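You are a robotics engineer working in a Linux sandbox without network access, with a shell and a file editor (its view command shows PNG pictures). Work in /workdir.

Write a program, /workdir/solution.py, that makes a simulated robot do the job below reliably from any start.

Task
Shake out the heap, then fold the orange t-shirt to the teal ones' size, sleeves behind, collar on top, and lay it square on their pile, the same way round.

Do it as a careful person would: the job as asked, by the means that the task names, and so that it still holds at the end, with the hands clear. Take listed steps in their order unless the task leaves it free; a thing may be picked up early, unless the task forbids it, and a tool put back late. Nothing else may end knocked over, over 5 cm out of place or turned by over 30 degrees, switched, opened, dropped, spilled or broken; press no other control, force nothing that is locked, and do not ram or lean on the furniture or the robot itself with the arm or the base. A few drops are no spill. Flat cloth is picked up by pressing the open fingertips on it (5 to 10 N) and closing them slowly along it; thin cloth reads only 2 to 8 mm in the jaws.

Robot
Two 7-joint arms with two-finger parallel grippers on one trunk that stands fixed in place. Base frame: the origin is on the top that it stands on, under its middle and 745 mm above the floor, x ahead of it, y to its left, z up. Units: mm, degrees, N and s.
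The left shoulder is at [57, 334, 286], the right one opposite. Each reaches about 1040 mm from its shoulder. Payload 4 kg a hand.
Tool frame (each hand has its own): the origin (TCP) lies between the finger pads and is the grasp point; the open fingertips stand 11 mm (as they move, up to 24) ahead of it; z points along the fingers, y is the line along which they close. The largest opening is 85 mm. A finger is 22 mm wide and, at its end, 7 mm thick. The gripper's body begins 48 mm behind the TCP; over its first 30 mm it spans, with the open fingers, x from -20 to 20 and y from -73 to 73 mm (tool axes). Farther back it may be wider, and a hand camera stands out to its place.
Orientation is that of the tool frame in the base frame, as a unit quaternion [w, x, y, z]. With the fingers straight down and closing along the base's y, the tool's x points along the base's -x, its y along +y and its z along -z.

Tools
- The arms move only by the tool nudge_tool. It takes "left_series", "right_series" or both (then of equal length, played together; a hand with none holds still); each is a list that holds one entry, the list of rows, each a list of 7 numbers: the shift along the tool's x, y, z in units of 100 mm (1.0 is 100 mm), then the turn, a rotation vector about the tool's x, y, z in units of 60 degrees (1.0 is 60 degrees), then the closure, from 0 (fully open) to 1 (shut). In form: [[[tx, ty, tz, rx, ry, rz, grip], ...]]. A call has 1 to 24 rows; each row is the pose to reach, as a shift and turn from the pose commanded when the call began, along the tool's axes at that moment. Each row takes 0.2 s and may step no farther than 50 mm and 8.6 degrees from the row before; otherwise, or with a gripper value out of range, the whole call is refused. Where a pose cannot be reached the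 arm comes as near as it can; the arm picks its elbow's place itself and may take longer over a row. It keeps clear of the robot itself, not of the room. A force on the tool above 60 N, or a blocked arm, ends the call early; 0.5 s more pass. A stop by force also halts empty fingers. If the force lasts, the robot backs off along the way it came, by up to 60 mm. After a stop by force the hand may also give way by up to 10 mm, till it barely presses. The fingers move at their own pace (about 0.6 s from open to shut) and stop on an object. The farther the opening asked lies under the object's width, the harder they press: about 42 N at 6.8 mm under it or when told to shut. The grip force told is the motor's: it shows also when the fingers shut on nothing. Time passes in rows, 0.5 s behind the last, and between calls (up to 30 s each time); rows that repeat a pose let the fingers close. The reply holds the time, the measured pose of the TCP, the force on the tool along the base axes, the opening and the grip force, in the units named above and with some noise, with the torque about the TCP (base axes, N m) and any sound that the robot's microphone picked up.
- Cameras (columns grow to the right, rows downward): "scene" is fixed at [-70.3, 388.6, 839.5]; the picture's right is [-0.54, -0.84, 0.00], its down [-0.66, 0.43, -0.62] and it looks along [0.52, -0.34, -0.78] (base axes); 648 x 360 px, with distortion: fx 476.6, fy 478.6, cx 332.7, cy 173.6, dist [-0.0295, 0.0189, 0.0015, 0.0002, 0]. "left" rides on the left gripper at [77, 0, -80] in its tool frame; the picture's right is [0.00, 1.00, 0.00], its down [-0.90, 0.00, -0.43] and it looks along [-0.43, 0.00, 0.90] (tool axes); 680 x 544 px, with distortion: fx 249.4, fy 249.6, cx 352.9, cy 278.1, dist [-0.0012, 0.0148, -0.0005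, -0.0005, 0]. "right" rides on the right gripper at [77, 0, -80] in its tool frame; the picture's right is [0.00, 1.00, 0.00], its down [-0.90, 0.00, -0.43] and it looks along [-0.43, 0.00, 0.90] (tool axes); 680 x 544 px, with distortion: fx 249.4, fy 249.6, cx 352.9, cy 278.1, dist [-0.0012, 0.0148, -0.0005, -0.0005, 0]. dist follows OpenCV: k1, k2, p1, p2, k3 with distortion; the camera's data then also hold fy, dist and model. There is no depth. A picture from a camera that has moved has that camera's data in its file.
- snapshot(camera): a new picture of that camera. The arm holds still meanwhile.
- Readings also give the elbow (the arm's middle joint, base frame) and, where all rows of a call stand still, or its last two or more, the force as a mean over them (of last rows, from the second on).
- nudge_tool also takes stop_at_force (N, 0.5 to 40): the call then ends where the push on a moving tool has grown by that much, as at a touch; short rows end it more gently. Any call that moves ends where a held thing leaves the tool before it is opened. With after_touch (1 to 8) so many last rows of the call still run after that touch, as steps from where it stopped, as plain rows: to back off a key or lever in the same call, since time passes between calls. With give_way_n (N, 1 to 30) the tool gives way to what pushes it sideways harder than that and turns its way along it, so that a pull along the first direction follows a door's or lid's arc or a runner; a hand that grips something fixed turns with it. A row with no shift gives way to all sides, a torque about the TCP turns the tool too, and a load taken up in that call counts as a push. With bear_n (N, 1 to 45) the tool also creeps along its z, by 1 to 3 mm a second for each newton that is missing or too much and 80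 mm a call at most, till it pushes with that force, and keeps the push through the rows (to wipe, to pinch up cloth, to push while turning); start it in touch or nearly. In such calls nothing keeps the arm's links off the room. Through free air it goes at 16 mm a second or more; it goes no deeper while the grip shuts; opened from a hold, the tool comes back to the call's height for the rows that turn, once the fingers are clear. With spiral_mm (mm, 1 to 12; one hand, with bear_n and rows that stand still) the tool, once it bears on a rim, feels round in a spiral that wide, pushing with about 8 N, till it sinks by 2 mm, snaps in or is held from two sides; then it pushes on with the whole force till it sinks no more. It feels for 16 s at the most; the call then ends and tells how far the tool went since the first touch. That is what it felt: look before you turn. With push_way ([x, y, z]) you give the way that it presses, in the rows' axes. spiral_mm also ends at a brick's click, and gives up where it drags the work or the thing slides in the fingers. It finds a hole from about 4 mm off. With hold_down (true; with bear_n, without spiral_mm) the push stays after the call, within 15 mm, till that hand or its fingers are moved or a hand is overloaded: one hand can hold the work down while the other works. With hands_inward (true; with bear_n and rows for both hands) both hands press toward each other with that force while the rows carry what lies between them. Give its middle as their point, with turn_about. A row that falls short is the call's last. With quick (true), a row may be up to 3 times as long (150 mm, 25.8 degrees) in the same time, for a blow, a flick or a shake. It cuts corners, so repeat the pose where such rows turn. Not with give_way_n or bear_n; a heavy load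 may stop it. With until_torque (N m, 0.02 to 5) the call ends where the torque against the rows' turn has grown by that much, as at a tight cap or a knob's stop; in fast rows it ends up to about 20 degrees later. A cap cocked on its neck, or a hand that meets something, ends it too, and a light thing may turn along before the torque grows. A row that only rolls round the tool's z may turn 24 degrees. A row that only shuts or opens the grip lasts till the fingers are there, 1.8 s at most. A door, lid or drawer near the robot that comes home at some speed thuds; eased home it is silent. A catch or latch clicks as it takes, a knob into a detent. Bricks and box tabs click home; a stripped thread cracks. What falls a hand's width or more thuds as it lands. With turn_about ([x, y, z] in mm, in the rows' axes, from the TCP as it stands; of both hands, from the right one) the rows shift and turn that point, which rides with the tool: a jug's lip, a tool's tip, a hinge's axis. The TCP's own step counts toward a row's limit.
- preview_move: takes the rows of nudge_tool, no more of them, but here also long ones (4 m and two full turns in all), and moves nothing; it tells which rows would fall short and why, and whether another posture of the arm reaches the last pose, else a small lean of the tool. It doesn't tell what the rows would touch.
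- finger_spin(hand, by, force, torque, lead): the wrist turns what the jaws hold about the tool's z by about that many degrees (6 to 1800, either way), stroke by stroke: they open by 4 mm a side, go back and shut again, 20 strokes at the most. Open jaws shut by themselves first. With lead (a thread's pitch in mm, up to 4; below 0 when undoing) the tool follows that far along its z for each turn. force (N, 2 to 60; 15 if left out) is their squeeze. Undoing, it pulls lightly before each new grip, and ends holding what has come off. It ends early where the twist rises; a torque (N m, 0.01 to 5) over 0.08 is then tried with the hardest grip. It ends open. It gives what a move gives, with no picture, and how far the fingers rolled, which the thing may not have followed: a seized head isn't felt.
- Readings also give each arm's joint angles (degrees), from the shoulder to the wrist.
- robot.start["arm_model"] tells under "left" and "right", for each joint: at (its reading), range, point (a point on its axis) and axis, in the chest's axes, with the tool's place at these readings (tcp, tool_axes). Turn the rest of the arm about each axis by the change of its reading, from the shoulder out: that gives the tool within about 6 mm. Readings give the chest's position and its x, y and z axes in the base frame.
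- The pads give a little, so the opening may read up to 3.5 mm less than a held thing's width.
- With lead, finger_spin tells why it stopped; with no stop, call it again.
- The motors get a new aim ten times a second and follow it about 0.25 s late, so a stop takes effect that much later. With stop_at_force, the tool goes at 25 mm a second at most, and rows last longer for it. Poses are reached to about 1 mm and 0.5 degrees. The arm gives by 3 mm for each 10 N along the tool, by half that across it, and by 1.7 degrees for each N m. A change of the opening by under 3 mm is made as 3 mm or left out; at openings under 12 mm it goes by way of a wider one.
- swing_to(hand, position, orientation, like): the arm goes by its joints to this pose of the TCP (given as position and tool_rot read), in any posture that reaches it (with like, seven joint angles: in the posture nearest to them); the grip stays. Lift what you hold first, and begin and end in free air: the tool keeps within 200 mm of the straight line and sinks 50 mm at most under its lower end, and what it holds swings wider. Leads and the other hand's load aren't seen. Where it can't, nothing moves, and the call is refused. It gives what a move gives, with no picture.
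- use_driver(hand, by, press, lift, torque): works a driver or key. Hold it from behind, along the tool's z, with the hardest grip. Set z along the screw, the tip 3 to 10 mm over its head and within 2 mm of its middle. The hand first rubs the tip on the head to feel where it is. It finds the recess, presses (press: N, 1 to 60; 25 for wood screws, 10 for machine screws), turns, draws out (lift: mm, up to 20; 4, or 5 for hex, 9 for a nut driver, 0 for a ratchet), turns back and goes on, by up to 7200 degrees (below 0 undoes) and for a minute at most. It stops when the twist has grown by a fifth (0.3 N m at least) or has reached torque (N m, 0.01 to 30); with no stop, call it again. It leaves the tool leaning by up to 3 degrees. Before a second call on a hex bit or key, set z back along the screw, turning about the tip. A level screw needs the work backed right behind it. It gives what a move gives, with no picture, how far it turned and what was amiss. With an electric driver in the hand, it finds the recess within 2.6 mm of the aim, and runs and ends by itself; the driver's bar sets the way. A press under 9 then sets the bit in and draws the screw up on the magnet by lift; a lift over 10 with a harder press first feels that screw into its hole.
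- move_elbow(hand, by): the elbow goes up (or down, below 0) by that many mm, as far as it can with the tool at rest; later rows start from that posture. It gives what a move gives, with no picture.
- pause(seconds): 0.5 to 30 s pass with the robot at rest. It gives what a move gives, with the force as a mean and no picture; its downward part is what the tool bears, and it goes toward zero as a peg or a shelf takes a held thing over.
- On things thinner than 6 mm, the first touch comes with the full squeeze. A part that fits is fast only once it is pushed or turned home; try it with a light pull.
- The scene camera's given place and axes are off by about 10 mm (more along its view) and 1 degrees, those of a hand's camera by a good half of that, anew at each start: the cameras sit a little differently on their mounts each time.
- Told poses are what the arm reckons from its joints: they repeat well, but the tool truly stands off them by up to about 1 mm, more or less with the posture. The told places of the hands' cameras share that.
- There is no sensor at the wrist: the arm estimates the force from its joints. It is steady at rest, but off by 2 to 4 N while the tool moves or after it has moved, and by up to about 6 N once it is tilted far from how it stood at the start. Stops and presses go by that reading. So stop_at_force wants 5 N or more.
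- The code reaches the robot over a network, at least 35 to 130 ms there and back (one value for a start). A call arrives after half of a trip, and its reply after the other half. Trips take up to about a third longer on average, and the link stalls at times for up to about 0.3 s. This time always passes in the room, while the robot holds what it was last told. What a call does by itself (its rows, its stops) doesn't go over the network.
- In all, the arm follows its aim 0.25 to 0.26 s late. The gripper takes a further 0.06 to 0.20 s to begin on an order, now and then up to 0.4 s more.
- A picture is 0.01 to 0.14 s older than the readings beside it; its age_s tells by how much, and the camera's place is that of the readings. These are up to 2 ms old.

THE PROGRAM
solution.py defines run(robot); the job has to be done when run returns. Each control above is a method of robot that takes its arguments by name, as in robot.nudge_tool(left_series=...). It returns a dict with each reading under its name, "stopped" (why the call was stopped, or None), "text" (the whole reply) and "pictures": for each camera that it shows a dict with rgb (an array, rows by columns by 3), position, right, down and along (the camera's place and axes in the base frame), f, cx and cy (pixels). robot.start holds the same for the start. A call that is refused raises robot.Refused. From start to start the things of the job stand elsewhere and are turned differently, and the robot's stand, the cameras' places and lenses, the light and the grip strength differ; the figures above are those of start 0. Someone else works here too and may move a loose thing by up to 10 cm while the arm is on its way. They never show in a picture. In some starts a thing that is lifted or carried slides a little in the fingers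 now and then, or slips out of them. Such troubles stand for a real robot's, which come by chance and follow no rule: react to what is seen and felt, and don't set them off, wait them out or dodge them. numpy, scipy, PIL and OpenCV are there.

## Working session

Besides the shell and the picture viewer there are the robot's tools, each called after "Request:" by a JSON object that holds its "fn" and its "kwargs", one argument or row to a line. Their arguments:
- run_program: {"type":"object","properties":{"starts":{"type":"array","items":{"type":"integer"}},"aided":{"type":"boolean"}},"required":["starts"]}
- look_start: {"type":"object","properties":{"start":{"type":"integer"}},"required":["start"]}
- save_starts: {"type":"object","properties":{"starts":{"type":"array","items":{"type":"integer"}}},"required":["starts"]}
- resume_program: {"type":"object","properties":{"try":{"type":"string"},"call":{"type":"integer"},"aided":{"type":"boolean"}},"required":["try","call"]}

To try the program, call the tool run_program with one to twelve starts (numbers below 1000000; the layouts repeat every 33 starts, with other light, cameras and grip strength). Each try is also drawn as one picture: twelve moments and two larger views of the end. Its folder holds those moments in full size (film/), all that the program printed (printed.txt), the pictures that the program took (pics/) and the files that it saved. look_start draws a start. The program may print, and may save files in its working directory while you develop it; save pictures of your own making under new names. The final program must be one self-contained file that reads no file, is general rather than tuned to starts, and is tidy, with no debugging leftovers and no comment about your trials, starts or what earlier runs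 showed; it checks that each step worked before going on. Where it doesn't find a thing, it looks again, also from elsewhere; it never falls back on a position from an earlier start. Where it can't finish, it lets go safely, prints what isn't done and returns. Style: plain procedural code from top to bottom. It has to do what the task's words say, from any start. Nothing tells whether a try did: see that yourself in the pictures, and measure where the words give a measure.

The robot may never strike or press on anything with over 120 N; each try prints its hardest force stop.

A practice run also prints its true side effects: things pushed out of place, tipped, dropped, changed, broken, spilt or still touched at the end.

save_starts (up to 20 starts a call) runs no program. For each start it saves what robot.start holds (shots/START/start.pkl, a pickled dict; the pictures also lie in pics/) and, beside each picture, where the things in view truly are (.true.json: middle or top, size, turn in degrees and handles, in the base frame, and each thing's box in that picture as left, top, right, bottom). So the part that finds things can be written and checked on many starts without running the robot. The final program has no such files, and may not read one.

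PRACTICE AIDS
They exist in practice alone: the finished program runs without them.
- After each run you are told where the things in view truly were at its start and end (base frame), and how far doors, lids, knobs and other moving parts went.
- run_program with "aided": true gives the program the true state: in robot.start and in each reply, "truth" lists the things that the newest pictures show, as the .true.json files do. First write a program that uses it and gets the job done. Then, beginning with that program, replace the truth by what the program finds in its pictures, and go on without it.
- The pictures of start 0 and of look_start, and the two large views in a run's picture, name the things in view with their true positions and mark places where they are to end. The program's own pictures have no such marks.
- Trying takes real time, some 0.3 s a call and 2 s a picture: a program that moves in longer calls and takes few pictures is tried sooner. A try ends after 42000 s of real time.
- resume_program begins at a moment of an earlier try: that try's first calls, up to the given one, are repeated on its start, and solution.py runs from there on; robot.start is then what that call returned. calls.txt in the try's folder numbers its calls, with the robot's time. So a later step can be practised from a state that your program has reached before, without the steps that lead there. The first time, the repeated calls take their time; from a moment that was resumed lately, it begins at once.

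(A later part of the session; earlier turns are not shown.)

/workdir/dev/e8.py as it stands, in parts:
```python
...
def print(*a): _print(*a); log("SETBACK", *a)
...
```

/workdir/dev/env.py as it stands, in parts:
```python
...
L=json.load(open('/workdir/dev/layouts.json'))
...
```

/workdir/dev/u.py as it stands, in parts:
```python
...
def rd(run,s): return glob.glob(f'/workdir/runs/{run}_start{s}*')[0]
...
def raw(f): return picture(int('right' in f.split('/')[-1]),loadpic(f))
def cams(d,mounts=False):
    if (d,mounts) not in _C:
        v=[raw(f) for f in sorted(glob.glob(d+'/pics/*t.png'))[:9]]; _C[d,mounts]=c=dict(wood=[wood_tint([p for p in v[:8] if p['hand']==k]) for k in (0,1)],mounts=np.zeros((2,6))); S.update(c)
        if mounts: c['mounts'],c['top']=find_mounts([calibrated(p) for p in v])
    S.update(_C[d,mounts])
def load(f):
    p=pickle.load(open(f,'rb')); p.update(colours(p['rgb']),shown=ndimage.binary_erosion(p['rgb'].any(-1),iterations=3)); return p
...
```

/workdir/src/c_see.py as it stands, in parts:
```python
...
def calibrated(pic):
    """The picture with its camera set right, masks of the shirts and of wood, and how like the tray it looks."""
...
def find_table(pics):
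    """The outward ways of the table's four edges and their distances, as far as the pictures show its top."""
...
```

```bash
cd /workdir && cat src/e_cloth.py src/f_run.py
```

```text
# ---------------------------------------------------------------- holding the shirt

def both(at, rows, opening=0):
    """Mirrored pairs of poses, closing along the way, from rows of along, across, z and the wrists' lean along."""
    return [[at(along, s * across, z, 90, opening, (lean, 0)) for s in SIDES] for along, across, z, lean in rows]


def leaving(pair, away):
    """Pairs of poses in which the open hands stroke off from a pair, each by its shift, and rise."""
    return [[alter(q, np.add(by, (0, 0, up)), opening=30) for q, by in zip(pair, away)] for up in (0, 110)]


def shift(way, along, across=0, up=4):
    return [*((along, across) @ axes(way)), up]


def off_tray(point, way):
    """A point of the shirt's edge, moved in along a way as far as it takes for a pinch there to miss the tray's rim."""
    points = point[:2] + np.outer(np.arange(0, 81, 4), unit(way))
    return points[np.argmax(distance_to("tray", points) > 22)]


def take(path):
    """Pinch the shirt from the first pair of a path to the second; gives the rest as the hands can follow it."""
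    path = np.array(path)
    path[:3, :, 2] += S["pile"]["top"] * (distance_to("tray", path[1]) < 15)
    pairs = approach(path)
    hands = np.nonzero(pairs[1, :, 6] == 0)[0]
    check_unmoved(hands, S["shirt"]["pic"], "orange", S["shirt"]["z"])
    for k in hands[distance_to("tray", pairs[1, hands]) < 15]:
        pairs[:2, k, 2] = touch(k, alter(pairs[0, k], (0, 0, 40)))
    pinch(*pairs[:2])
    return pairs[2:]


def lay(pairs, halt=0):
    """Carry what is pinched along a path, with a halt after so many pairs, and leave it by the last two."""
    if halt:
        track(pairs[:halt])
        check_held()
    track(pairs[halt:-2])
    let_go(pairs[-2:])


def set_down():
    """After a setback: lower what still hangs from the hands onto the free part of the table, let go and rise."""
    holding = [k for k, q in enumerate(S["aim"]) if q[6] == 0 and q[2] > 130 and reading(k, "finger_gap") > 1]
    try:
        if holding:
            half = np.clip(length(S["aim"][0, :2] - S["aim"][1, :2]) / 2, 70, 110)
            hem, way = S["room"]
            at = frame(hem - np.mean([SIDES[k] for k in holding]) * 50 * unit(way + 90), way)
            track(onward(both(at, [(120, half, S["aim"][:, 2].max(), 0), (260, half, 70, 0)])))
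    except (Setback, Knock) as trouble:
        print(f"Could not lower the shirt: {trouble}.")
    try:
        let_go([[alter(q, back=np.clip(150 - q[2], 5, 120), opening=max(q[6], 30)) for q in S["aim"]]])
    except (Setback, Knock) as trouble:
        print(f"Could not draw back: {trouble}.")


# ---------------------------------------------------------------- how the shirt lies

def coverage():
    """The shirt's area, counted in folded ones."""
    return area(S["shirt"]["edge"]) / area(S["pile"]["edge"])


def hem_corners():
    """The left and right corner at the end where a spread shirt has its hem."""
    shirt = S["shirt"]
    way = shirt["way"]
    for _ in range(2):
        found = np.array([extreme(shirt["edge"], way + s * (90 - 45 * shirt["end"])) for s in SIDES])
        way = heading(found[0] - found[1]) - 90
    return found


def between(ends):
    """The middle between two places to pinch, the way square to their line, and half their distance."""
    way = wrap(heading(ends[0] - ends[1]) - 90)
    left, right = (off_tray(end, way - s * 90) for end, s in zip(ends, SIDES))
    return (left + right) / 2, way, length(left - right) / 2


def far_ends():
    """The two ends of the shirt to shake it by, the left one first: of a spread shirt, its sleeves."""
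    edge = S["shirt"]["edge"]
    if is_open():
        return np.array([extreme(edge, S["shirt"]["way"] + s * (90 + 15 * S["shirt"]["end"]), 12) for s in SIDES])
    way = max(S["table"][0][0] + np.arange(-65, 115), key=lambda a: np.ptp(edge @ unit(a + 90)))
    for _ in range(5):
        way = heading(extreme(edge, way + 90, 22) - extreme(edge, way - 90, 22)) - 90
    return np.array([extreme(edge, way + s * 107, 12) for s in SIDES])


def body(side=0):
    """The hem's middle, the way, the length and the outline of a shirt at full length, judged without the given side."""
    edge = S["shirt"]["edge"]
    half = S["shirt"]["waist"] if side > 0 else S["pile"]["half"][1]
    hem, way, tall, collar = find_axis(edge, S["shirt"]["way"], [-side] if side else SIDES, half)
    require(tall > 3.4 * S["pile"]["half"][0] and collar > 3, "the shirt does not lie at full length")
    return hem, way, tall, local(edge, hem, way)


def band():
    return find_band(S["shirt"]["edge"], S["shirt"]["way"])


def is_open():
    return coverage() > 1.7


def is_spread():
    left, right = hem_corners()
    return is_open() and 3 < length(left - right) / S["pile"]["half"][1] < 4


def is_flat():
    _, _, tall, points = body()
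    halves = np.array([side_at(points, [70, 110, 150, 190, tall - 90], s) for s in SIDES])
    S["shirt"]["waist"] = halves[:, :2].mean()
    halves /= S["pile"]["half"][1]
    return S["shirt"]["end"] < 0 and coverage() > 3.33 and halves.min() > 1.53 and halves[:, :3].max() < 2.12


def is_smooth():
    """Whether the flat shirt has no large wrinkles, and no part of its hem tucked under."""
    points = body()[3]
    return coverage() > 3.45 and abs(np.diff(end_at(points, np.multiply(SIDES, S["shirt"]["waist"] - 22), -1))[0]) < 20


def is_side_folded(side):
    _, _, tall, points = body(side)
    return side_at(points, np.linspace(40, tall - 45, 12), side).max() < S["pile"]["half"][1] + 21


def is_folded():
    """Whether the shirt is a packet of about the folded ones' size."""
    _, _, tall, halves = band()
    along, across = 2 * (S["pile"]["half"] + ROUNDING)
    return -45 < tall - along < 60 and abs(halves.sum(0).max() - across) < 50


def overhang():
    """How far the shirt reaches beyond the pile: at its far and left edge, and at its near and right one."""
    pile = S["pile"]
    points = local(S["shirt"]["edge"], pile["centre"], pile["way"])
    return np.array([points.max(0), -points.min(0)]) - pile["half"] - ROUNDING


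def is_on_pile():
    (centre, way, _, _), pile, (far, near) = band(), S["pile"], overhang()[:, 0]
    square = abs(wrap(way - pile["way"])) < 9 and abs(local(centre, pile["centre"], pile["way"])[1]) < 17
    return square and (max(abs(far), abs(near)) < 22 or abs(far - near) < 16)


def is_flush():
    return overhang()[:, 1].max() < 11


def collar_shows():
    """Whether the front of the collar lies on top, in the middle of the near end."""
    (centre, way, _, _), shirt = band(), S["shirt"]
    collar, _ = find_collar(local(shirt["edge"], centre, way + 180))
    seams = [neckline(shirt["pic"], centre - (collar + (0, off)) @ axes(way), way, shirt["z"]) for off in range(-12, 13, 4)]
    return abs(collar[1]) < 25 and max(seams) > 0.035


# ---------------------------------------------------------------- the steps; each may be told to bite deeper

def free_shirt(deeper):
    """Hold the tray by its far rim and pull away the cloth that has caught on it."""
    edge, (centre, way) = S["shirt"]["edge"], tray_place()
    caught = edge[distance_to("tray", edge).argmin()]
    at = frame(caught, heading(edge[length(edge - caught) < 50].mean(0) - caught))
    side = round((heading(centre - caught) - way) / 90)
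    pull = [at(34 + deeper + by, 0, z, 0, opening, (14, 0))
            for by, z, opening in ((0, 0, 45), (0, 0, 0), (10, 7, 0), (66, 7, 0), (66, 25, 30), (66, 120, 30))]
    pairs = approach(np.swapaxes([by_rim(side), pull], 0, 1))
    pinch(*pairs[:2])
    track(pairs[2:4], 10)
    let_go(pairs[4:])


def shake_out(deeper):
    """Lift the shirt by two far ends, draw them apart, shake it, and draw it toward the robot onto the table."""
    (middle, way, half), air = between(far_ends()), frame(np.array([420, 0]), S["room"][1] / 2)
    heap, half, widest = frame(middle, way), half - 6 - deeper, 2.45 * S["pile"]["half"][1]
    path = [[heap(0, s * half, 0, 90, opening, (0, s * 15)) for s in SIDES] for opening in (45, 0)]
    half = min(half + 20, widest - 10)
    pairs = take(path + both(heap, [(0, half, 130, 0)]) + both(air, [(0, half, 370, 0), (0, widest, 350, 0)]))
    track(pairs[:2])
    check_held()
    try:
        track(pairs[2:], 10, stop_at_force=6)
        half = widest
    except Setback:
        half = length(S["aim"][0, :2] - S["aim"][1, :2]) / 2 - 12
    check_held()
    low, high = onward(both(air, [(0, half - 4, 320, 0), (0, half - 8, 430, 0)]))
    track([low] + [high, high, low, low] * 3, 140)
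    check_held()
    _, hem, way = spread_room([tray_place()], half)[0]
    path = both(frame(hem, way), [(110, half, 340, 0), *np.c_[spread_path(half), np.zeros(4)]])
    expect(hem - 145 * unit(way), way, 390, 5, 1)
    lay(onward(path + leaving(path[-1], [shift(way, 0, s * 12, 12) for s in SIDES])), 1)


def lay_flat(deeper):
    """Lift the shirt by the corners of its hem and draw it toward the robot onto the table, so that it lies face down.

    It is drawn over the table twice: it hangs with a belly toward the side it lay on, and only lands smooth on that side.
    """
    middle, way, half = between(hem_corners())
    now, half, inward = frame(middle, way), half - 14, -S["shirt"]["end"] * (12 + deeper)
    hem, way = S["room"]
    stroke = [(along, half + 3, z, 0) for along, z in ((355, 400), (505, 445), (452, 417), (387, 373), (222, 190), (85, 42))]
    path = both(now, [(inward, half, -1, 0)], 45) + both(now, [(inward, half, -1, 0), (2 * inward, half, 70, 0)])
    path += both(frame(hem, way), 2 * stroke + [(45, half, 6, 0)])
    pairs = take(path + leaving(path[-1], [shift(way, -40, s * 5, -3) for s in SIDES]))
    expect(hem + 214 * unit(way), way, 390, 5, -1)
    lay(pairs, 3)


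def fold_side(deeper, side):
    """Fold the left (1) or right (-1) side over the back, at the hem and at the sleeve, or where it still sticks out."""
    hem, way, tall, points = body(side)
    at, half = frame(hem, way), S["pile"]["half"][1]
    corner = extreme(points[points[:, 0] < 120], side * 135)
    cuff = extreme(points[points[:, 0] > tall / 2], side * 84, 8)
    places = [(corner[0] + 16, half - 7, 35, 4), (cuff[0], half - 7.5 - 3.5 * side, 55, -4)]
    if side_at(points, [corner[0] + 16, cuff[0]], side).min() < half + 19:
        places = [(np.clip(extreme(points, side * 90, 8)[0], 16, tall - 40), half, 35, 4)]
    paths = []
    for along, crease, stroke, up in places:
        rim = off_tray(at(along, side * side_at(points, along, side), 0), way - side * 90)
        grip = side * local(rim, hem, way)[1] - 26 - deeper / 2
        radius = max(grip - crease, 8)
        poses = [at(along, side * (grip + 20), -1, opening=40), at(along, side * grip, -1)]
        poses += [at(along, side * (grip - radius * (1 - np.cos(t))), max(0.85 * radius * np.sin(t), 18 - 2 * side),
                     lean=(0, -side * 20 * t / np.pi)) for t in np.radians([35, 75, 120, 180])]
        paths.append(poses + [q for q, in leaving(poses[-1:], [shift(way, 0, -side * stroke, up)])])
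    if len(paths) == 2:
        pairs = take(np.swapaxes(paths, 0, 1))
    else:
        pairs = take(alone(easiest([(k, paths[0], 0) for k in (0, 1)]), paths[0]))
    expect(hem + (tall / 2, -50 * (side > 0)) @ axes(way), way, 340, 7, -1)
    lay(pairs)


def fold_in_half(deeper):
    """Fold the hem over the back toward the collar, to the length of the folded ones."""
    centre, way, tall, halves = band()
    require(tall > 3.4 * S["pile"]["half"][0], "the shirt does not lie at full length")
    at, across = frame(centre, way), (halves[:, 0] - 17) * SIDES
    grips = 15 + deeper - end_at(local(S["shirt"]["edge"], centre, way), across, -1)
    droop = 0.5 * max(past_edges(at(tall / 2, 0, 0)).max(), 0)
    crease = tall / 2 + droop - 2 * S["pile"]["half"][0] - 22
    path = [[at(a, b, 0, 90, opening) for a, b in zip(grips, across)] for opening in (45, 0)]
    for t in np.radians([30, 65, 100, 140, 180]):
        path.append([at(crease - r * np.cos(t), b, max(0.85 * r * np.sin(t), 32), 90, 0, (30 * t / np.pi, 0))
                     for r, b in zip(crease - grips, across)])
    pairs = take(path + leaving(path[-1], [shift(way, 20)] * 2))
    expect(centre + (crease + 125) * unit(way), way, 300, 15, -1)
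    lay(pairs)


def lay_on_pile(deeper):
    """Lift the folded shirt by its fold, so that its front faces the robot, and draw it onto the pile, collar first."""
    see_pile()
    (centre, way, tall, halves), pile, end = band(), S["pile"], S["shirt"]["end"]
    across = (halves[:, 0 if end < 0 else -1] - 20) * SIDES
    along = end * (end_at(local(S["shirt"]["edge"], centre, way), across, end) - 11 - deeper)
    now, then = frame(centre, way), frame(pile["centre"], way + wrap(pile["way"] - way))
    half, top, last = np.ptp(across) / 2, pile["top"] + 6, pile["half"][0] - 31
    clear = top + max(tall, 2 * pile["half"][0]) - 28
    path = [[now(a, b, 3, 90, opening) for a, b in zip(along, across)] for opening in (50, 0)]
    path += both(now, [(along.mean() - 15 * end, half, 90, 0), (along.mean() - 110 * end, half, clear + 35, 0)])
    path += both(then, [(last - 250, half, clear + 28, 0), (last - 200, half, clear, 0), (last - 135, half, clear - 45, 10),
                        (last - 35, half, top + 48, 25), (last, half, top + 15, 30)])
    pairs = take(path + leaving(path[-1], [shift(pile["way"], 25)] * 2))
    expect(pile["centre"], pile["way"], 300, 18, 1)
    lay(pairs, 3)


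def pat_sides(deeper):
    """Where the sides of the shirt overhang the pile most, stroke them up and pat them inward."""
    pile, paths = S["pile"], []
    at, points = frame(pile["centre"], pile["way"]), local(S["shirt"]["edge"], pile["centre"], pile["way"])
    flush, top = pile["half"][1] + ROUNDING + 14, pile["top"] + 9
    for s, beyond in zip(SIDES, overhang()[:, 1]):
        along = np.clip(extreme(points, s * 90, 6)[0], 25 - pile["half"][0], pile["half"][0] - 25)
        out, push = 9 + max(beyond, 0), (17 + deeper) * (beyond > 5)
        stroke = (out, top - 21), (2, top - 21), (0, top), (-push, top), (out, top + 5), (out, 150)
        paths.append([at(along, s * (flush + across), z, 90, 26) for across, z in stroke])
    pairs = approach(np.swapaxes(paths, 0, 1))
    check_unmoved([0], S["shirt"]["pic"], "orange", S["shirt"]["z"])
    track(pairs, 22)


# ---------------------------------------------------------------- the job

def perform(step, *arguments):
    """Do a step, let go safely if it fails, and look at what came of it."""
    try:
        step(*arguments)
    except Setback as trouble:
        print(f"{step.__name__}: {trouble}.")
        set_down()
    see_shirt()


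def holds(check, *arguments):
    try:
        return check(*arguments)
    except Setback:
        return False


def achieve(check, step, tries, *arguments):
    """Repeat a step, biting a little deeper each time, until its check holds; tells whether it does."""
    for attempt in range(tries):
        if not holds(check, *arguments):
            perform(step, 5 * attempt, *arguments)
    return holds(check, *arguments)


def spread_flat():
    """Shake the shirt out and lay it face down; tells whether it lies so."""
    perform(shake_out, 6 * is_open())
    if not achieve(is_open, shake_out, 2):
        return False
    achieve(is_spread, shake_out, 1)
    if achieve(is_flat, lay_flat, 2):
        achieve(is_smooth, lay_flat, 1)
    return holds(is_flat)


def fold_and_stack():
    """Take the shirt from wherever it lies onto the pile; gives what is not done, or None."""
    if not spread_flat():
        return "the shirt is not spread flat"
    if not all(achieve(is_side_folded, fold_side, 3, side) for side in SIDES):
        return "the shirt's sides are not folded in"
    achieve(is_folded, fold_in_half, 3)
    for attempt in range(4):
        if is_folded() and not is_on_pile():
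            perform(lay_on_pile, 3 * attempt)
    if not is_folded():
        return "the shirt is not folded to size"
    return None if is_on_pile() else "the shirt does not lie square on the pile"


def do_shirt():
    """Fold and stack the shirt, beginning anew after a mishap, and check the result."""
    undone = fold_and_stack()
    while undone and S["now"]["time"] < S["start"] + PATIENCE:
        undone = fold_and_stack()
    require(not undone, undone)
    achieve(is_flush, pat_sides, 2)
    require(np.abs([*overhang(), overhang().sum(0)]).max() < 25, "the shirt does not quite match the others' size and edges")
    require(collar_shows(), "the collar is not seen in the middle on top")


def do_job(robot):
    """Make room, do the shirt, and put the tray back."""
    home = None
    try:
        get_bearings(robot)
        place = better_tray_place()
        if place:
            home = tray_place()
            move_tray(*place)
            see_shirt()
        require(achieve(is_off_tray, free_shirt, 3), "the shirt is caught on the tray")
        S["room"] = flat_room([tray_place()])[0][1:]
        do_shirt()
    except Setback as trouble:
        print(f"Not done: {trouble}.")
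    if home and not put_tray_back(*home):
        print("Not done: the tray is not back in its place.")


def run(robot):
    try:
        do_job(robot)
    except Knock as knock:
        print(f"Not done: the job is broken off, as an arm has met something unforeseen ({knock}).")
        set_down()
```

```bash
cd /workdir && ls runs/030_start386 runs/030_start386/pics runs/030_start386/film; cat runs/030_start386/printed.txt; cut -c1-260 runs/030_start386/calls.txt
```

```text
runs/030_start386:
calls.txt
film
film.png
pics
printed.txt
solution.py

runs/030_start386/film:
00_0s.png
01_14s.png
02_20s.png
03_27s.png
04_32s.png
05_40s.png
06_52s.png
07_58s.png
08_64s.png
09_70s.png
10_76s.png
11_76s.png

runs/030_start386/pics:
000_left.json
000_left.png
000_right.json
000_right.png
000_scene.json
000_scene.png
005_left.json
005_left.png
006_right.json
006_right.png
011_left.json
011_left.png
012_right.json
012_right.png
015_left.json
015_left.png
016_right.json
016_right.png
022_right.json
022_right.png
029_left.json
029_left.png
035_left.json
035_left.png
045_left.json
045_left.png
Not done: the job is broken off, as an arm has met something unforeseen (stopped in row 2 (right hand): the force on the tool passed its limit at 92 N (the readings are from after the stop); the commanded pose is now the measured one).
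1 13.6 s swing_to
2 16.3 s swing_to
3 17.1 s nudge_tool
4 17.2 s snapshot
5 17.3 s snapshot
6 19.5 s nudge_tool
7 21.9 s swing_to
8 24.1 s swing_to
9 24.2 s snapshot
10 24.4 s snapshot
11 27.1 s nudge_tool
12 27.2 s snapshot
13 27.3 s snapshot
14 28.8 s nudge_tool
15 29.8 s nudge_tool
16 32.1 s swing_to
17 33.2 s nudge_tool
18 33.3 s snapshot
19 39.8 s nudge_tool
20 41.4 s nudge_tool
21 44.3 s swing_to
22 46.5 s nudge_tool
23 46.6 s snapshot
24 51.5 s nudge_tool
25 53.5 s nudge_tool
26 54.8 s nudge_tool
27 54.9 s preview_move
28 55.0 s snapshot
29 58.2 s nudge_tool
30 61.2 s nudge_tool
31 63.0 s nudge_tool
32 64.5 s nudge_tool
33 65.7 s nudge_tool
34 66.9 s nudge_tool
35 67.9 s nudge_tool
36 68.0 s snapshot
37 70.3 s nudge_tool
38 71.8 s nudge_tool
39 73.1 s nudge_tool
40 75.1 s nudge_tool
41 75.8 s nudge_tool
```

View /workdir/runs/030_start386/film.png

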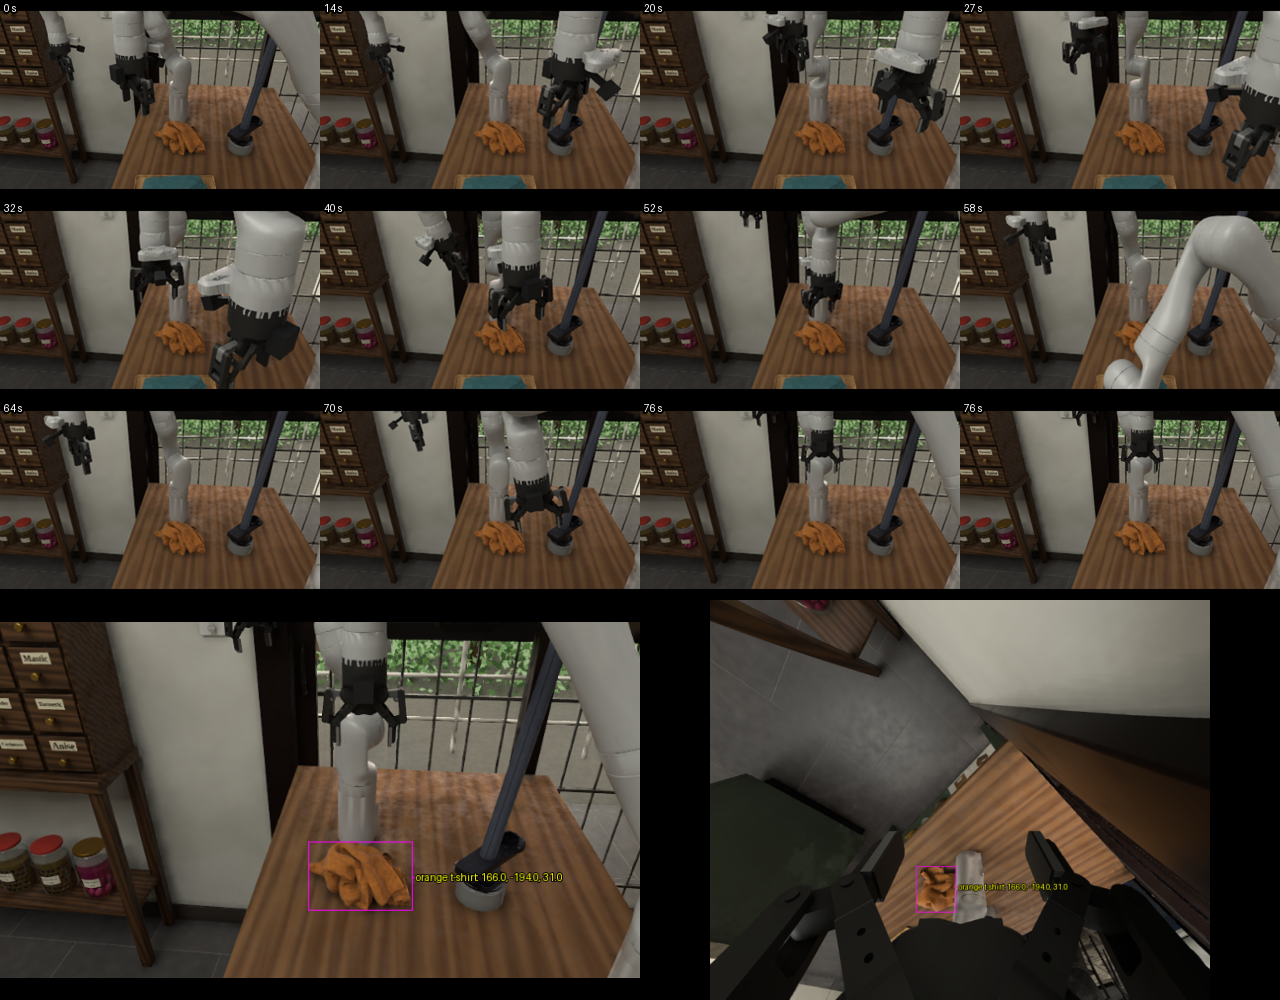

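```bash
cd /workdir && cat dev/u.py dev/c1.py; ls dev; cat runs/030_start386/pics/045_left.json | head -50
```

```text
exec(open('/workdir/dev/env.py').read())
import pickle
def rd(run,s): return glob.glob(f'/workdir/runs/{run}_start{s}*')[0]
_C={}
def raw(f): return picture(int('right' in f.split('/')[-1]),loadpic(f))
def cams(d,mounts=False):
    if (d,mounts) not in _C:
        v=[raw(f) for f in sorted(glob.glob(d+'/pics/*t.png'))[:9]]; _C[d,mounts]=c=dict(wood=[wood_tint([p for p in v[:8] if p['hand']==k]) for k in (0,1)],mounts=np.zeros((2,6))); S.update(c)
        if mounts: c['mounts'],c['top']=find_mounts([calibrated(p) for p in v])
    S.update(_C[d,mounts])
def load(f):
    p=pickle.load(open(f,'rb')); p.update(colours(p['rgb']),shown=ndimage.binary_erosion(p['rgb'].any(-1),iterations=3)); return p
def keeps(run,s): return sorted(glob.glob(rd(run,s)+'/keep*.pkl'))
def last(run,s,tag):
    fs=[f for f in keeps(run,s) if pickle.load(open(f,'rb'))['tag']==tag]
    return load(fs[-1]) if fs else None
def tile(p,txt,px=260):
    sh,pl=p['shirt'],p['pile']; on=sh['z']>30; w=pl['way'] if on else sh['way']; q=local(sh['edge'],0,w)
    c=pl['centre'] if on else (q.max(0)+q.min(0))/2@axes(w); h=160 if on else max(np.ptp(q,axis=0).max()/2+20,150)
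    box=pl['centre']+(pl['half']+4)*np.array([(1,1),(1,-1),(-1,-1),(-1,1)])@axes(pl['way'])
    return cv2.resize(show(p,c,w,h,h,sh['z'],lines=[box],txt=txt,cell=2*h/px),(px,px))
# usage: RUN [starts] ; measures the end state of CLEAN runs from their pictures -> pics/v.png
exec(open('/workdir/dev/u.py').read())
run=sys.argv[1]; ims=[]
for d in [rd(run,s) for s in sys.argv[2:]] or sorted(glob.glob(f'/workdir/runs/{run}_start*')):
    s=d.split('start')[1]; cams(d,True); fs=sorted(glob.glob(d+'/pics/*t.png')); top=S['top']; S['shirt']={}
    P=find_pile(calibrated(raw(fs[8])),top); V=[calibrated(raw(f)) for f in fs[-16:]]; pile=best=None; n=0
    for v in V:
        if v['place'][2]<300: continue
        if v['teal'].sum()>12000 and best is None:
            f=find_pile(v,top)
            if np.abs(f['half']-P['half']).max()<5: pile=dict(P,centre=f['centre'],way=P['way']+wrap(2*(f['way']-P['way']))/2); continue
        if pile and v['orange'].sum()>9000:
            e=outline(v,v['orange'],top+18)
            if length(e.mean(0)-pile['centre'])<30 and v['place'][2]<424: best=v,e; n+=1
    if not best: print(s,'NOT ON PILE',open(d+'/printed.txt').read()[-200:]); continue
    S['pile']=pile; S['shirt']=sh=dict(pic=best[0],edge=best[1],way=pile['way'],z=top+18); c,w,t,h=band(); b=overhang().T.round().astype(int)
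    col=-find_collar(local(sh['edge'],pile['centre'],pile['way']+180))[0][1]
    print(s,'views',n,'size %.0fx%.0f'%(t,np.ptp(local(sh['edge'],c,w)[:,1])),h.sum(0)[::2].round().astype(int).tolist(),'beyond',b.ravel().tolist(),'ang %.1f collar %.0f'%(wrap(w-pile['way']),col),collar_shows())
    ims.append(tile(dict(best[0],shirt=sh,pile=pile),s,260))
save(ims,6)
act.py
c1.py
c2.py
c3.py
c4.py
c5.py
cap.py
dry.py
dry2.py
e1.py
e2.py
e3.py
e4.py
e5.py
e6.py
e7.py
e8.py
ed.py
env.py
f.py
g.py
h1.py
h2.py
h3.py
h4.py
hook.py
j1.py
j2.py
k1.py
k2.py
k3.py
l.sh
lay.py
lay2.py
layouts.json
lg.sh
lib0.py
lib1.py
m1.py
m2.py
mk.sh
mk2.sh
n1.py
n2.py
n3.py
n4.py
n5.py
n6.py
p1.py
plan.py
q1.py
q2.py
q3.py
q4.py
q5.py
r.sh
rep.py
res.py
s1.py
st_024_297_5.txt
st_024_302_7.txt
state.py
t1.py
t2.py
tables.py
u.py
util.py
v1.py
v2.py
v3.py
v4.py
v5.py
v6.py
v7.py
v8.py
w.py
x16.py
x19.py
x22.py
x23.py
x25.py
x27.py
{"position": [356.4, 216.6, 440.7], "right": [-0.6897, 0.6987, 0.1901], "down": [0.717, 0.6221, 0.3146], "along": [0.1016, 0.3533, -0.93], "f": 249.4, "cx": 352.9, "cy": 278.1, "fy": 249.6, "dist": [-0.0012, 0.0148, -0.0005, -0.0005, 0], "model": "radial", "age_s": 0.045}
```

```bash
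cd /workdir && cat dev/env.py dev/tables.py | head -80; python3 -c "
import json; L=json.load(open('dev/layouts.json')); print(type(L)); print(L['23'] if isinstance(L,dict) else L[23])"
```

```text
import sys,glob,time,re; sys.path.insert(0,'/workdir/dev')
from util import loadpic,montage,json,top
for _f in sorted(glob.glob('/workdir/src/*.py')): exec(compile(open(_f).read(),_f,'exec'))
L=json.load(open('/workdir/dev/layouts.json'))
def truths(d):
    T={}
    for l in open(d+'/log.txt'):
        if 'TRUTH' in l:
            for t in json.loads(l.split('TRUTH')[1]) or []:
                n=t['name'].split()[0]
                if n!='folded' or t['centre'][2]>25: T[n]=t
    return T
def pics(d): return [(int('right' in f),picture(loadpic(f))) for f in sorted(glob.glob(d+'/pics/*t.png'))]
def show(pic,c,way,al,ac,z,lines=(),dots=(),txt='',cell=2.0):
    im=np.ascontiguousarray(seen_at(pic,pic['rgb'],grid(c,way,al,ac,cell),z)[::-1,::-1,::-1])
    px=lambda P:np.round((np.array([al,ac])-(np.array(P)[...,:2]-c)@axes(way).T)[...,::-1]/cell).astype(np.int32)
    for l,col in zip(lines,[(255,255,0),(0,255,0),(255,0,255),(255,255,255)]*3): cv2.polylines(im,[px(l)],True,col,1)
    for d in dots: cv2.circle(im,tuple(px(d).tolist()),3,(255,0,0),-1)
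    cv2.putText(im,txt,(3,14),0,0.45,(255,255,255),1); return im
def save(ims,n,name='v'): cv2.imwrite(f'/workdir/pics/{name}.png',montage(ims,n))
import sys; sys.path.insert(0,'dev')
from util import *
out={}
for i in range(33):
    d=pickle.load(open(f'shots/{i}/start.pkl','rb'))
    best=None
    for a in [0,-45]:
        u=np.array([np.cos(np.radians(a)),np.sin(np.radians(a)),0]); v=np.array([-u[1],u[0],0])
        g=np.arange(-900,900,5.); U,V=np.meshgrid(g,g,indexing='ij'); P=U[...,None]*u+V[...,None]*v
        sc=np.zeros(U.shape,np.float32)
        for c,p in d['pictures'].items():
            hsv=cv2.cvtColor(cv2.GaussianBlur(p['rgb'],(0,0),1),cv2.COLOR_RGB2HSV)
            m=np.where((hsv[...,1]>85)&(hsv[...,2]>60),1,-0.6).astype(np.float32)
            if c!='scene': m[325:]*=(hsv[325:,:,2]>50)
            uv=project(p,P).astype(np.float32); sc+=cv2.remap(m,uv[...,0],uv[...,1],cv2.INTER_LINEAR)
        b=cv2.boxFilter(sc,-1,(220,164),normalize=False,borderType=cv2.BORDER_CONSTANT)
        k=np.unravel_index(b.argmax(),b.shape)
        if best is None or b.max()>best[0]: best=(b.max(),a,g[k[0]]+410,g[k[1]]+550)
    t={}
    for c in ['scene','left','right']:
        for th in json.load(open(f'shots/{i}/pics/000_{c}.true.json'))['things']: t.setdefault(th['name'],th)
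    out[i]=dict(a=best[1],front=best[2],left=best[3],tray=t['linen tray']['centre'][:2],yaw=t['linen tray']['yaw'],heap=t['orange t-shirt']['centre'][:2],ends=[c[:2] for c in t['orange t-shirt']['own_corners'][2:]])
json.dump(out,open('dev/layouts.json','w'))
print([(i,o['a'],int(o['front']),int(o['left'])) for i,o in out.items()])
ims=[]
for i,o in sorted(out.items(),key=lambda kv:kv[1]['a']):
    im=np.zeros((230,290,3),np.uint8); a=np.radians(o['a']); u=np.array([np.cos(a),np.sin(a)]); v=np.array([-u[1],u[0]])
    px=lambda p:(int((o['left']+30-np.dot(p,v))/4),int((o['front']+50-np.dot(p,u))/4))
    cv2.rectangle(im,(7,12),(282,217),(50,80,120),-1)
    for p in [(0,0),(60,330),(60,-330)]: cv2.circle(im,px(p),12,(255,255,255),-1)
    b=np.radians(o['yaw']); e=np.array([np.cos(b),np.sin(b)]); f=np.array([-e[1],e[0]])
    cv2.fillPoly(im,[np.array([px(o['tray']+e*125*s+f*145*t) for s,t in [(1,1),(1,-1),(-1,-1),(-1,1)]])],(150,150,0))
    cv2.circle(im,px(o['heap']),25,(0,128,255),1)
    for q in o['ends']: cv2.circle(im,px(q),3,(0,128,255),-1)
    cv2.putText(im,str(i),(235,210),0,0.8,(0,255,255),2); ims.append(im)
im=np.zeros((230,290,3),np.uint8)
sh=np.array([(-158,0),(-158,240),(-185,215),(-240,290),(-132,375),(-55,415),(55,415),(132,375),(240,290),(185,215),(158,240),(158,0)])
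cv2.fillPoly(im,[(sh*[1,-1]/4+[145,170]).astype(int)],(0,128,255)); ims.append(im)
cv2.imwrite('pics/v.png',montage(ims,6))
<class 'dict'>
{'a': -45, 'front': 495.0, 'left': 550.0, 'tray': [400.0, 37.0], 'yaw': 50.0, 'heap': [166.0, -194.0], 'ends': [[143.0, -93.0], [155.0, -297.0]]}
```

```bash
cd /workdir && cat > dev/tb.py <<'E'
# usage: RUN [starts] ; table outline as found from the survey pictures
exec(open('/workdir/dev/u.py').read())
run=sys.argv[1]
for d in [rd(run,s) for s in sys.argv[2:]] or sorted(glob.glob(f'/workdir/runs/{run}_start*')):
    s=int(d.split('start')[1]); cams(d,True); fs=sorted(glob.glob(d+'/pics/*t.png'))
    V=[calibrated(raw(f)) for f in fs[:9]]
    t=find_table(V); print(s,s%33,t[0][0],t[1])
E
python3 dev/tb.py 030
```

```text
356 26 -1.0 [585. 520. 210. 570.]
357 27 0.0 [535. 565. 260. 520.]
360 30 0.0 [590. 620. 210. 475.]
364 1 0.0 [635. 565. 160. 525.]
365 2 -45.0 [490. 565. 310. 515.]
366 3 -45.0 [490. 615. 310. 400.]
370 7 -44.0 [445. 670. 350. 415.]
376 13 0.0 [635. 620. 165. 480.]
386 23 -45.0 [490. 520. 310. 565.]
387 24 0.0 [640. 570. 160. 525.]
391 28 0.0 [635. 465. 160. 575.]
394 31 0.0 [590. 620. 210. 475.]
```

```bash
cd /workdir && cat dev/hook.py dev/e8.py dev/cap.py dev/res.py; cat dev/dry2.py
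```

```text
import time as _t, json as _j
_T0=_t.time(); _call=call; _LOG=open("log.txt","w")
def log(*a):
    _LOG.write(" ".join(map(str,a))+"\n"); _LOG.flush()
def call(name,**kw):
    try: r=_call(name,**kw)
    except Exception as e:
        log("REFUSED",name,e); raise
    S["n"]=S.get("n",0)+1
    if r.get("truth"):
        S.setdefault("truth",{})
        for t in r["truth"]:
            n=t["name"].split()[0]
            if n!="folded" or t["centre"][2]>25: S["truth"][n]=t
    ex=[l for l in r["text"].split("\n") if not l.startswith(("time","left_","right_","chest","left joints","right joints"))]
    if name=="preview_move": log(S["n"],name,r["text"][:400].replace("\n"," | ")); return r
    if name=="snapshot":
        log(S["n"],name,kw["camera"],"TRUTH",_j.dumps(r.get("truth"))); return r
    n=S["now"]
    log(S["n"],name,"t=%.1f real %.0f"%(n["time"],_t.time()-_T0),*[f'| {np.round(measured(k)[:6]).astype(int).tolist()} g {n[h+"_finger_gap"]} F {np.round(n[h+"_wrist_force"]).astype(int).tolist()} sw {swivel(k):.0f} j {np.round(n[h+"_joint angles"]).astype(int).tolist()}' for k,h in enumerate(HANDS)],*(["!!",ex] if ex else []))
    return r
def swivel(k):
    reach = behind(measured(k), TIP + HAND) - SHOULDERS[k]
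    a, b = np.cross(reach, reading(k, "elbow") - SHOULDERS[k]), np.cross(reach, [0, 0, 1])
    return np.degrees(np.arctan2(length(np.cross(a, b)), a @ b))
import pickle as _p
def keep(pic):
    S["kept"]=S.get("kept",0)+1
    _p.dump(dict({k:pic[k] for k in ("rgb","lens","place","axes")},truth=S.get("truth"),n=S["n"],pile={k:v for k,v in S["pile"].items() if k!="pic"},shirt={k:v for k,v in S["shirt"].items() if k!="pic"},tag=S.get("tag","heap")),open("keep%02d.pkl"%S["kept"],"wb"))
_ec=elbows_clear
def elbows_clear(keys):
    ok=_ec(keys)
    if not ok: log("ELBOW",np.round(np.array(keys)[-1]).tolist())
    return ok

_perform, _see_shirt, _slide, _setdown, _print = perform, see_shirt, slide_tray, set_down, print
def print(*a): _print(*a); log("SETBACK", *a)
def perform(step, *a):
    S["tag"] = {"shake_out": "shake", "lay_flat": "flat", "fold_in_half": "half", "lay_on_pile": "pile", "pat_sides": "pat", "free_shirt": "free"}.get(step.__name__) or ("left" if a[1] > 0 else "right")
    log("STEP", S["tag"]); _perform(step, *a)
def slide_tray(*a):
    log("STEP", "tray"); log("REP tray", S["tray"]["centre"].round(), round(S["tray"]["way"]), "to", a[0].round(), round(a[1])); _slide(*a)
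def see_shirt():
    _see_shirt(); tag = S.get("tag", "heap"); sh = S["shirt"]; keep(sh["pic"]); out = [tag, "t %.0f cov %.2f" % (S["now"]["time"], coverage())]
    try:
        if tag == "heap": out += [S["pile"]["half"].round(), S["pile"]["top"], S["table"][1]]
        if tag == "shake": c = hem_corners(); out += ["hem %.0f edge %.0f" % (length(c[0] - c[1]), past_edges(sh["edge"]).max())]
        if tag in ("flat", "left", "right"):
            hem, way, tall, p = body({"left": 1, "right": -1}.get(tag, 0))
            out += ["tall %.0f edge %.0f" % (tall, past_edges(sh["edge"]).max())] + [side_at(p, np.linspace(40, tall - 45, 5), s).round().tolist() for s in SIDES]
        if tag == "flat": out += ["hem", (-end_at(p, [135, 0, -135], -1)).round().tolist()]
        if tag in ("half", "pile", "pat"):
            c, way, tall, h = band(); out += ["tall %.0f" % tall, h.sum(0)[::2].round().tolist()]
        if tag in ("pile", "pat"):
            out += ["beyond", overhang().T.round().tolist(), round(wrap(way - S["pile"]["way"]), 1), is_on_pile(), collar_shows(), "collar", find_collar(local(sh["edge"], c, way + 180))[0].round().tolist()]
    except Setback as e: out += [e]
    log("REP", *out)
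_run = run
def run(robot):
    try: _run(robot)
    except Exception as e:
        import traceback; log("CRASH", traceback.format_exc()); _print("CRASH", repr(e)[:150])
PATIENCE = 200
# usage: RUN:start:keepidx ... -> dev/state.py (get_bearings override for resume; picks the state by the hands' place)
import os
exec(open('/workdir/dev/u.py').read())
import re
def lit(v):
    if isinstance(v,np.ndarray): return 'np.array(%s)'%np.round(v.astype(float),4).tolist()
    if isinstance(v,dict): return '{'+','.join('%r:%s'%(k,lit(x)) for k,x in v.items())+'}'
    if isinstance(v,(list,tuple)): return '['+','.join(map(lit,v))+']'
    return repr(v.item() if hasattr(v,'item') else v)
out=[]
for a in sys.argv[1:]:
    run_,s,i=a.split(':'); c=f'/workdir/dev/st_{run_}_{s}_{i}.txt'
    if not os.path.exists(c):
        d=rd(run_,s); cams(d,True); fs=sorted(glob.glob(d+'/pics/*t.png'))
        p=load(keeps(run_,s)[int(i)]); views=[calibrated(raw(f)) for f in fs[:9]]
        st=dict(wood=S['wood'],mounts=S['mounts'],table=find_table(views),pile=p['pile'],shirt=p['shirt'],doubt=False,tag=p['tag'],name=s,ncall=p['n'])
        S['pile']=p0=find_pile(views[-1],p['pile']['top']); t=find_tray(views[-1],[np.array([143.5,124])])
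        st['tray']=dict(t,centre=p['pile']['centre']+local(t['centre'],p0['centre'],p0['way'])@axes(p['pile']['way']),way=t['way']+p['pile']['way']-p0['way'])
        st['model']=pickle.load(open(f'/workdir/shots/{int(s)%33}/start.pkl','rb'))['arm_model']
        ls=[l for l in open(d+'/log.txt') if re.match(r'\d+ \w+ t=',l) and int(l.split()[0])<=p['n']]
        st['key']=[eval(x)[:3] for x in re.findall(r'\| (\[[^]]*\])',ls[-1])]
        open(c,'w').write(lit(st))
    out.append(open(c).read()); st=eval(out[-1]); print(a,st['tag'],'call',st['ncall'])
open('/workdir/dev/state.py','w').write('''
def get_bearings(robot):
    S.update(min([%s], key=lambda st: np.abs(np.array(st["key"]) - [robot.start[h + "_position"] for h in HANDS] + (0, 0, 24)).sum()), robot=robot, now=robot.start, start=0)
    S["aim"] = np.array([measured(k) for k in (0, 1)]); S["room"] = flat_room([tray_place()])[0][1:]
    see_shirt()
'''%','.join(out))
import sys,pickle,json,numpy as np,time,cv2,os,traceback
from scipy.spatial.transform import Rotation as Rot
os.chdir('/tmp'); W='/workdir/'
L=json.load(open(W+'dev/layouts.json')); verbose='-v' in sys.argv
def mir(h): return np.array(h+[(a,-b) for a,b in h[::-1]],float)
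FLAT=[(-8,160),(250,160),(245,195),(320,210),(380,132),(428,55),(408,10)]
STRIP=[(-10,86),(406,92),(425,55),(405,10)]
BUND=mir([(109,80),(100,88),(-85,88),(-109,55),(-90,10)])
for st in [int(a) for a in sys.argv[1:] if a[0]!='-']:
    G={}; exec(compile(open(W+'solution.py').read(),'solution.py','exec'),G); S=G['S']; o=L[str(st)]; axes=G['axes']; unit=G['unit']
    things=json.load(open(W+f'shots/{st}/pics/000_scene.true.json'))['things']
    class R:
        class Refused(Exception): pass
        def __init__(s):
            st0=pickle.load(open(W+f'shots/{st}/start.pkl','rb')); s.now={k:v for k,v in st0.items() if k!='pictures'}; s.now['text']=''; s.tag='start'; s.worst={}; s.el=[0,0]; s.swings=0
            s.pile=[np.array(o['tray']),o['yaw']-90]; e=np.array(o['ends'])
            s.cloth=e.mean(0)+np.array([(-5,118),(-62,38),(-88,-8),(-38,-72),(0,-118),(85,-112),(110,0),(80,70)])@axes(G['heading'](e[0]-e[1])-90)
            s.now['truth']=[dict(name='orange',centre=o['heap']+[30],own_corners=[[0,0,0]]*2+[p+[0] for p in o['ends']],corners=[[0,0,0]]*4,neck=[0,0,0],top_z=0,lies_open=0),dict(name='folded',centre=o['tray']+[36],yaw=o['yaw']),dict(name='linen',centre=o['tray']+[6])]
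            s.start=dict(s.now,pictures={h:s.shot(h) for h in ('left','right')})
        def pose(s,h): return np.array(s.now[h+'_position'],float),Rot.from_quat(np.roll(s.now[h+'_tool_rot'],-1))
        def shot(s,h):
            p,r=s.pose(h); c=p+r.apply([77,0,-80]); A=r.apply([[0,1,0],[-.9026,0,-.4305],[-.4305,0,.9026]])
            u,v=np.meshgrid((np.arange(680)-353)/249.,(np.arange(544)-278)/249.); d=np.stack([u,v,1+0*u],-1).astype(np.float32)@A.astype(np.float32)
            im=np.full((544,680,3),120,np.uint8); f,l=o['front']-10,o['left']-12
            for poly,z,col in ((np.array([(f,l),(f,l-1090),(f-800,l-1090),(f-800,l)])@axes(o['a']),0,(125,95,70)),(s.pile[0]+mir([(145,125),(-145,125)])@axes(s.pile[1]),10,(175,150,105)),(s.pile[0]+BUND@axes(s.pile[1]),36,(50,120,120)),(s.cloth,getattr(s,'z',4),(200,120,45))):
                m=np.zeros((2000,2000),np.uint8); cv2.fillPoly(m,[np.round(poly+1000).astype(np.int32)],1)
                at=(c[:2]+d[...,:2]*(z-c[2])/np.minimum(d[...,2:],-.01)+1000).astype(np.float32); k=cv2.remap(m,at,None,0)>0
                im[k]=np.array(col)*(1+.06*(np.sin(at[k][:,:1]**2/9000)*np.sin(at[k][:,1:]**2/11000)>0.3))
            return dict(rgb=im,position=c,right=A[0],down=A[1],along=A[2],f=249,cx=353,cy=278)
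        def put(s,k,p,r,gap=None):
            h=G['HANDS'][k]; s.now=dict(s.now); s.now[h+'_position']=p; s.now[h+'_tool_rot']=np.roll(r.as_quat(),1)
            if gap is not None: s.now[h+'_finger_gap']=max(gap,3)
            S['now']=s.now; j=np.array(s.now[h+'_joint angles'],float)
            for _ in range(6):
                P,A,T=G['links'](k,j); miss=np.r_[(p-P[7])/1000,(r*T.inv()).as_rotvec()]
                if np.abs(miss).max()<.002: break
                c=np.degrees(np.linalg.lstsq(np.vstack([np.cross(A,P[7]-P[:7]).T/1000,A.T]),miss,rcond=.003)[0]); j=j+c/max(1,np.abs(c).max()/12)
            s.now[h+'_joint angles']=j; s.el[k]=G['out_of_bounds'](P[3])+15 if 'pile' in S else -999; return G['measured'](k)
        def nudge_tool(s,**kw):
            lim=3 if kw.get('quick') else 1; P=[s.pose(h) for h in G['HANDS']]; n=len(kw['left_series'][0]); assert n<=24
            for h in G['HANDS']:
                rows=np.vstack([np.zeros(7),kw[h+'_series'][0]]); r=Rot.from_rotvec(rows[:,3:6]*60,degrees=True)
                assert np.linalg.norm(np.diff(rows[:,:3],axis=0),axis=1).max()<=.5*lim and np.degrees((r[:-1].inv()*r[1:]).magnitude()).max()<=8.6*lim,'row too long'
            for i in range(n):
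                q=[]
                for k,h in enumerate(G['HANDS']):
                    w=np.array(kw[h+'_series'][0][i]); q.append(s.put(k,P[k][0]+P[k][1].apply(w[:3]*100),P[k][1]*Rot.from_rotvec(w[3:6]*60,degrees=True),85*(1-w[6])))
                if 'table' in S:
                    a,b=[G['arm_strain'](k,q[k],0) for k in (0,1)]
                    J=np.array([s.now[h+'_joint angles'] for h in G['HANDS']]); held=min(q[0][6],q[1][6])<5
                    s.worst[s.tag]=np.maximum(s.worst.get(s.tag,-999),[a[1],b[1],G['crowding'](a[0],b[0],0),max(np.hypot(*x[4:6]) for x in q)*held,max(s.el),-J[:,1].min(),np.abs(J[:,5]).max(),np.abs(J[:,6]).max()])
            if '-t' in sys.argv: print(s.tag,n,np.round(q).astype(int).tolist(),np.round(s.worst.get(s.tag,0)).tolist())
            s.now['time']+=.6+.2*n; return s.now
        def swing_to(s,hand,position,orientation,like):
            s.swings+=1; s.now=dict(s.now); s.now[hand+'_joint angles']=like; s.put(G['HANDS'].index(hand),position,Rot.from_quat(np.roll(orientation,-1))); return s.now
        def pause(s,seconds): return s.now
        def preview_move(s,**kw): return {'text':'ok'}
        def snapshot(s,camera): return dict(s.now,pictures={camera:s.shot(camera) if camera!='scene' else None})
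        def after(s):
            t=s.tag; F=lambda p:S['room'][0]+p@axes(S['room'][1]); m=(s.pose('left')[0]+s.pose('right')[0])[:2]/2
            if t in('start','tray'): s.pile=[S['pile']['centre'],S['pile']['way']]
            if t=='shake': _,o_,w=G['spread_room']([G['tray_place']()])[0]; s.cloth=o_+mir([(0,150),(-240,158),(-250,210),(-300,210)])@axes(w)
            if t=='flat': s.cloth=F(mir(FLAT)); s.sides=0
            if t in('left','right'): s.sides+=1; s.cloth=F(np.array(STRIP+[(a,-b) for a,b in (FLAT if s.sides==1 else STRIP)[::-1]]))
            if t=='free': s.cloth=s.cloth+40*unit(G['heading'](s.cloth.mean(0)-s.pile[0]))
            if t=='half': s.cloth=F(-BUND+(300,0))
            if t=='pile' or (t=='tray' and getattr(s,'z',0)): s.cloth=s.pile[0]+(BUND+(t=='pile')*np.array([0,-20])*(BUND[:,1:]<-85)*(BUND[:,:1]<0))@axes(s.pile[1]); s.z=55; s.tag='tray'
    r=R(); lg=G['let_go']
    real=G.get('log',lambda *a:0)
    def log(*a):
        real(*a)
        if a[0]=='CRASH': print(a[1][-900:])
        if str(a[0]).startswith('STEP'): r.tag=' '.join(a).split()[1]
        if verbose and not isinstance(a[0],int): print(*[str(x)[:150] for x in a])
    def let_go(*a,**k): lg(*a,**k); r.after()
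    ps=G['pat_sides']
    def pat_sides(d): ps(d); r.cloth=r.pile[0]+BUND@axes(r.pile[1])
    G.update(pat_sides=pat_sides,log=log,let_go=let_go,find_mounts=lambda v:(np.zeros((2,6)),40))
    t=time.process_time()
    try: G['run'](r)
    except Exception: print(traceback.format_exc()[-900:])
    lim=[20,20,20,32,-70,-3,116,158]; nm=['sL','sR','cr','lean','elb','-j2','j6',"j7"]
    print(st,'cpu %.0f t %.0f sw %d'%(time.process_time()-t,r.now['time'],r.swings),' '.join(k+'('+' '.join('%s %.0f'%(n,x) for n,x,l in zip(nm,v,lim) if x>l)+')' for k,v in r.worst.items() if (v>lim).any() or k=='tray'),flush=True)
```

```bash
cd /workdir && python3 - <<'E'
import cv2,numpy as np,json
d='runs/030_start386/'
ims=[cv2.imread(d+'film/'+f) for f in ['08_64s.png','09_70s.png','10_76s.png']]
ims+=[cv2.imread(d+'pics/'+f) for f in ['000_scene.png']]
print([i.shape for i in ims])
ims=[cv2.resize(i,(640,360)) for i in ims]
cv2.imwrite('pics/v.png',np.vstack([np.hstack(ims[:2]),np.hstack(ims[2:])]))
import glob
for f in sorted(glob.glob(d+'pics/*.json')): print(f[-16:],json.load(open(f))['position'])
E
```

```text
[(400, 640, 3), (400, 640, 3), (400, 640, 3), (360, 648, 3)]
cs/000_left.json [376.8, -69.5, 451.7]
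s/000_right.json [400.9, -591.1, 358.3]
s/000_scene.json [735.1, 397.3, 709.8]
cs/005_left.json [329.5, 248.4, 484.5]
s/006_right.json [330.5, -246.5, 484.6]
cs/011_left.json [376.0, 200.1, 484.8]
s/012_right.json [378.5, -199.1, 485.1]
cs/015_left.json [379.8, 224.1, 484.5]
s/016_right.json [380.4, -153.9, 485.0]
s/022_right.json [438.8, 67.6, 435.3]
cs/029_left.json [128.1, -229.0, 435.1]
cs/035_left.json [551.1, 93.0, 204.1]
cs/045_left.json [356.4, 216.6, 440.7]
```

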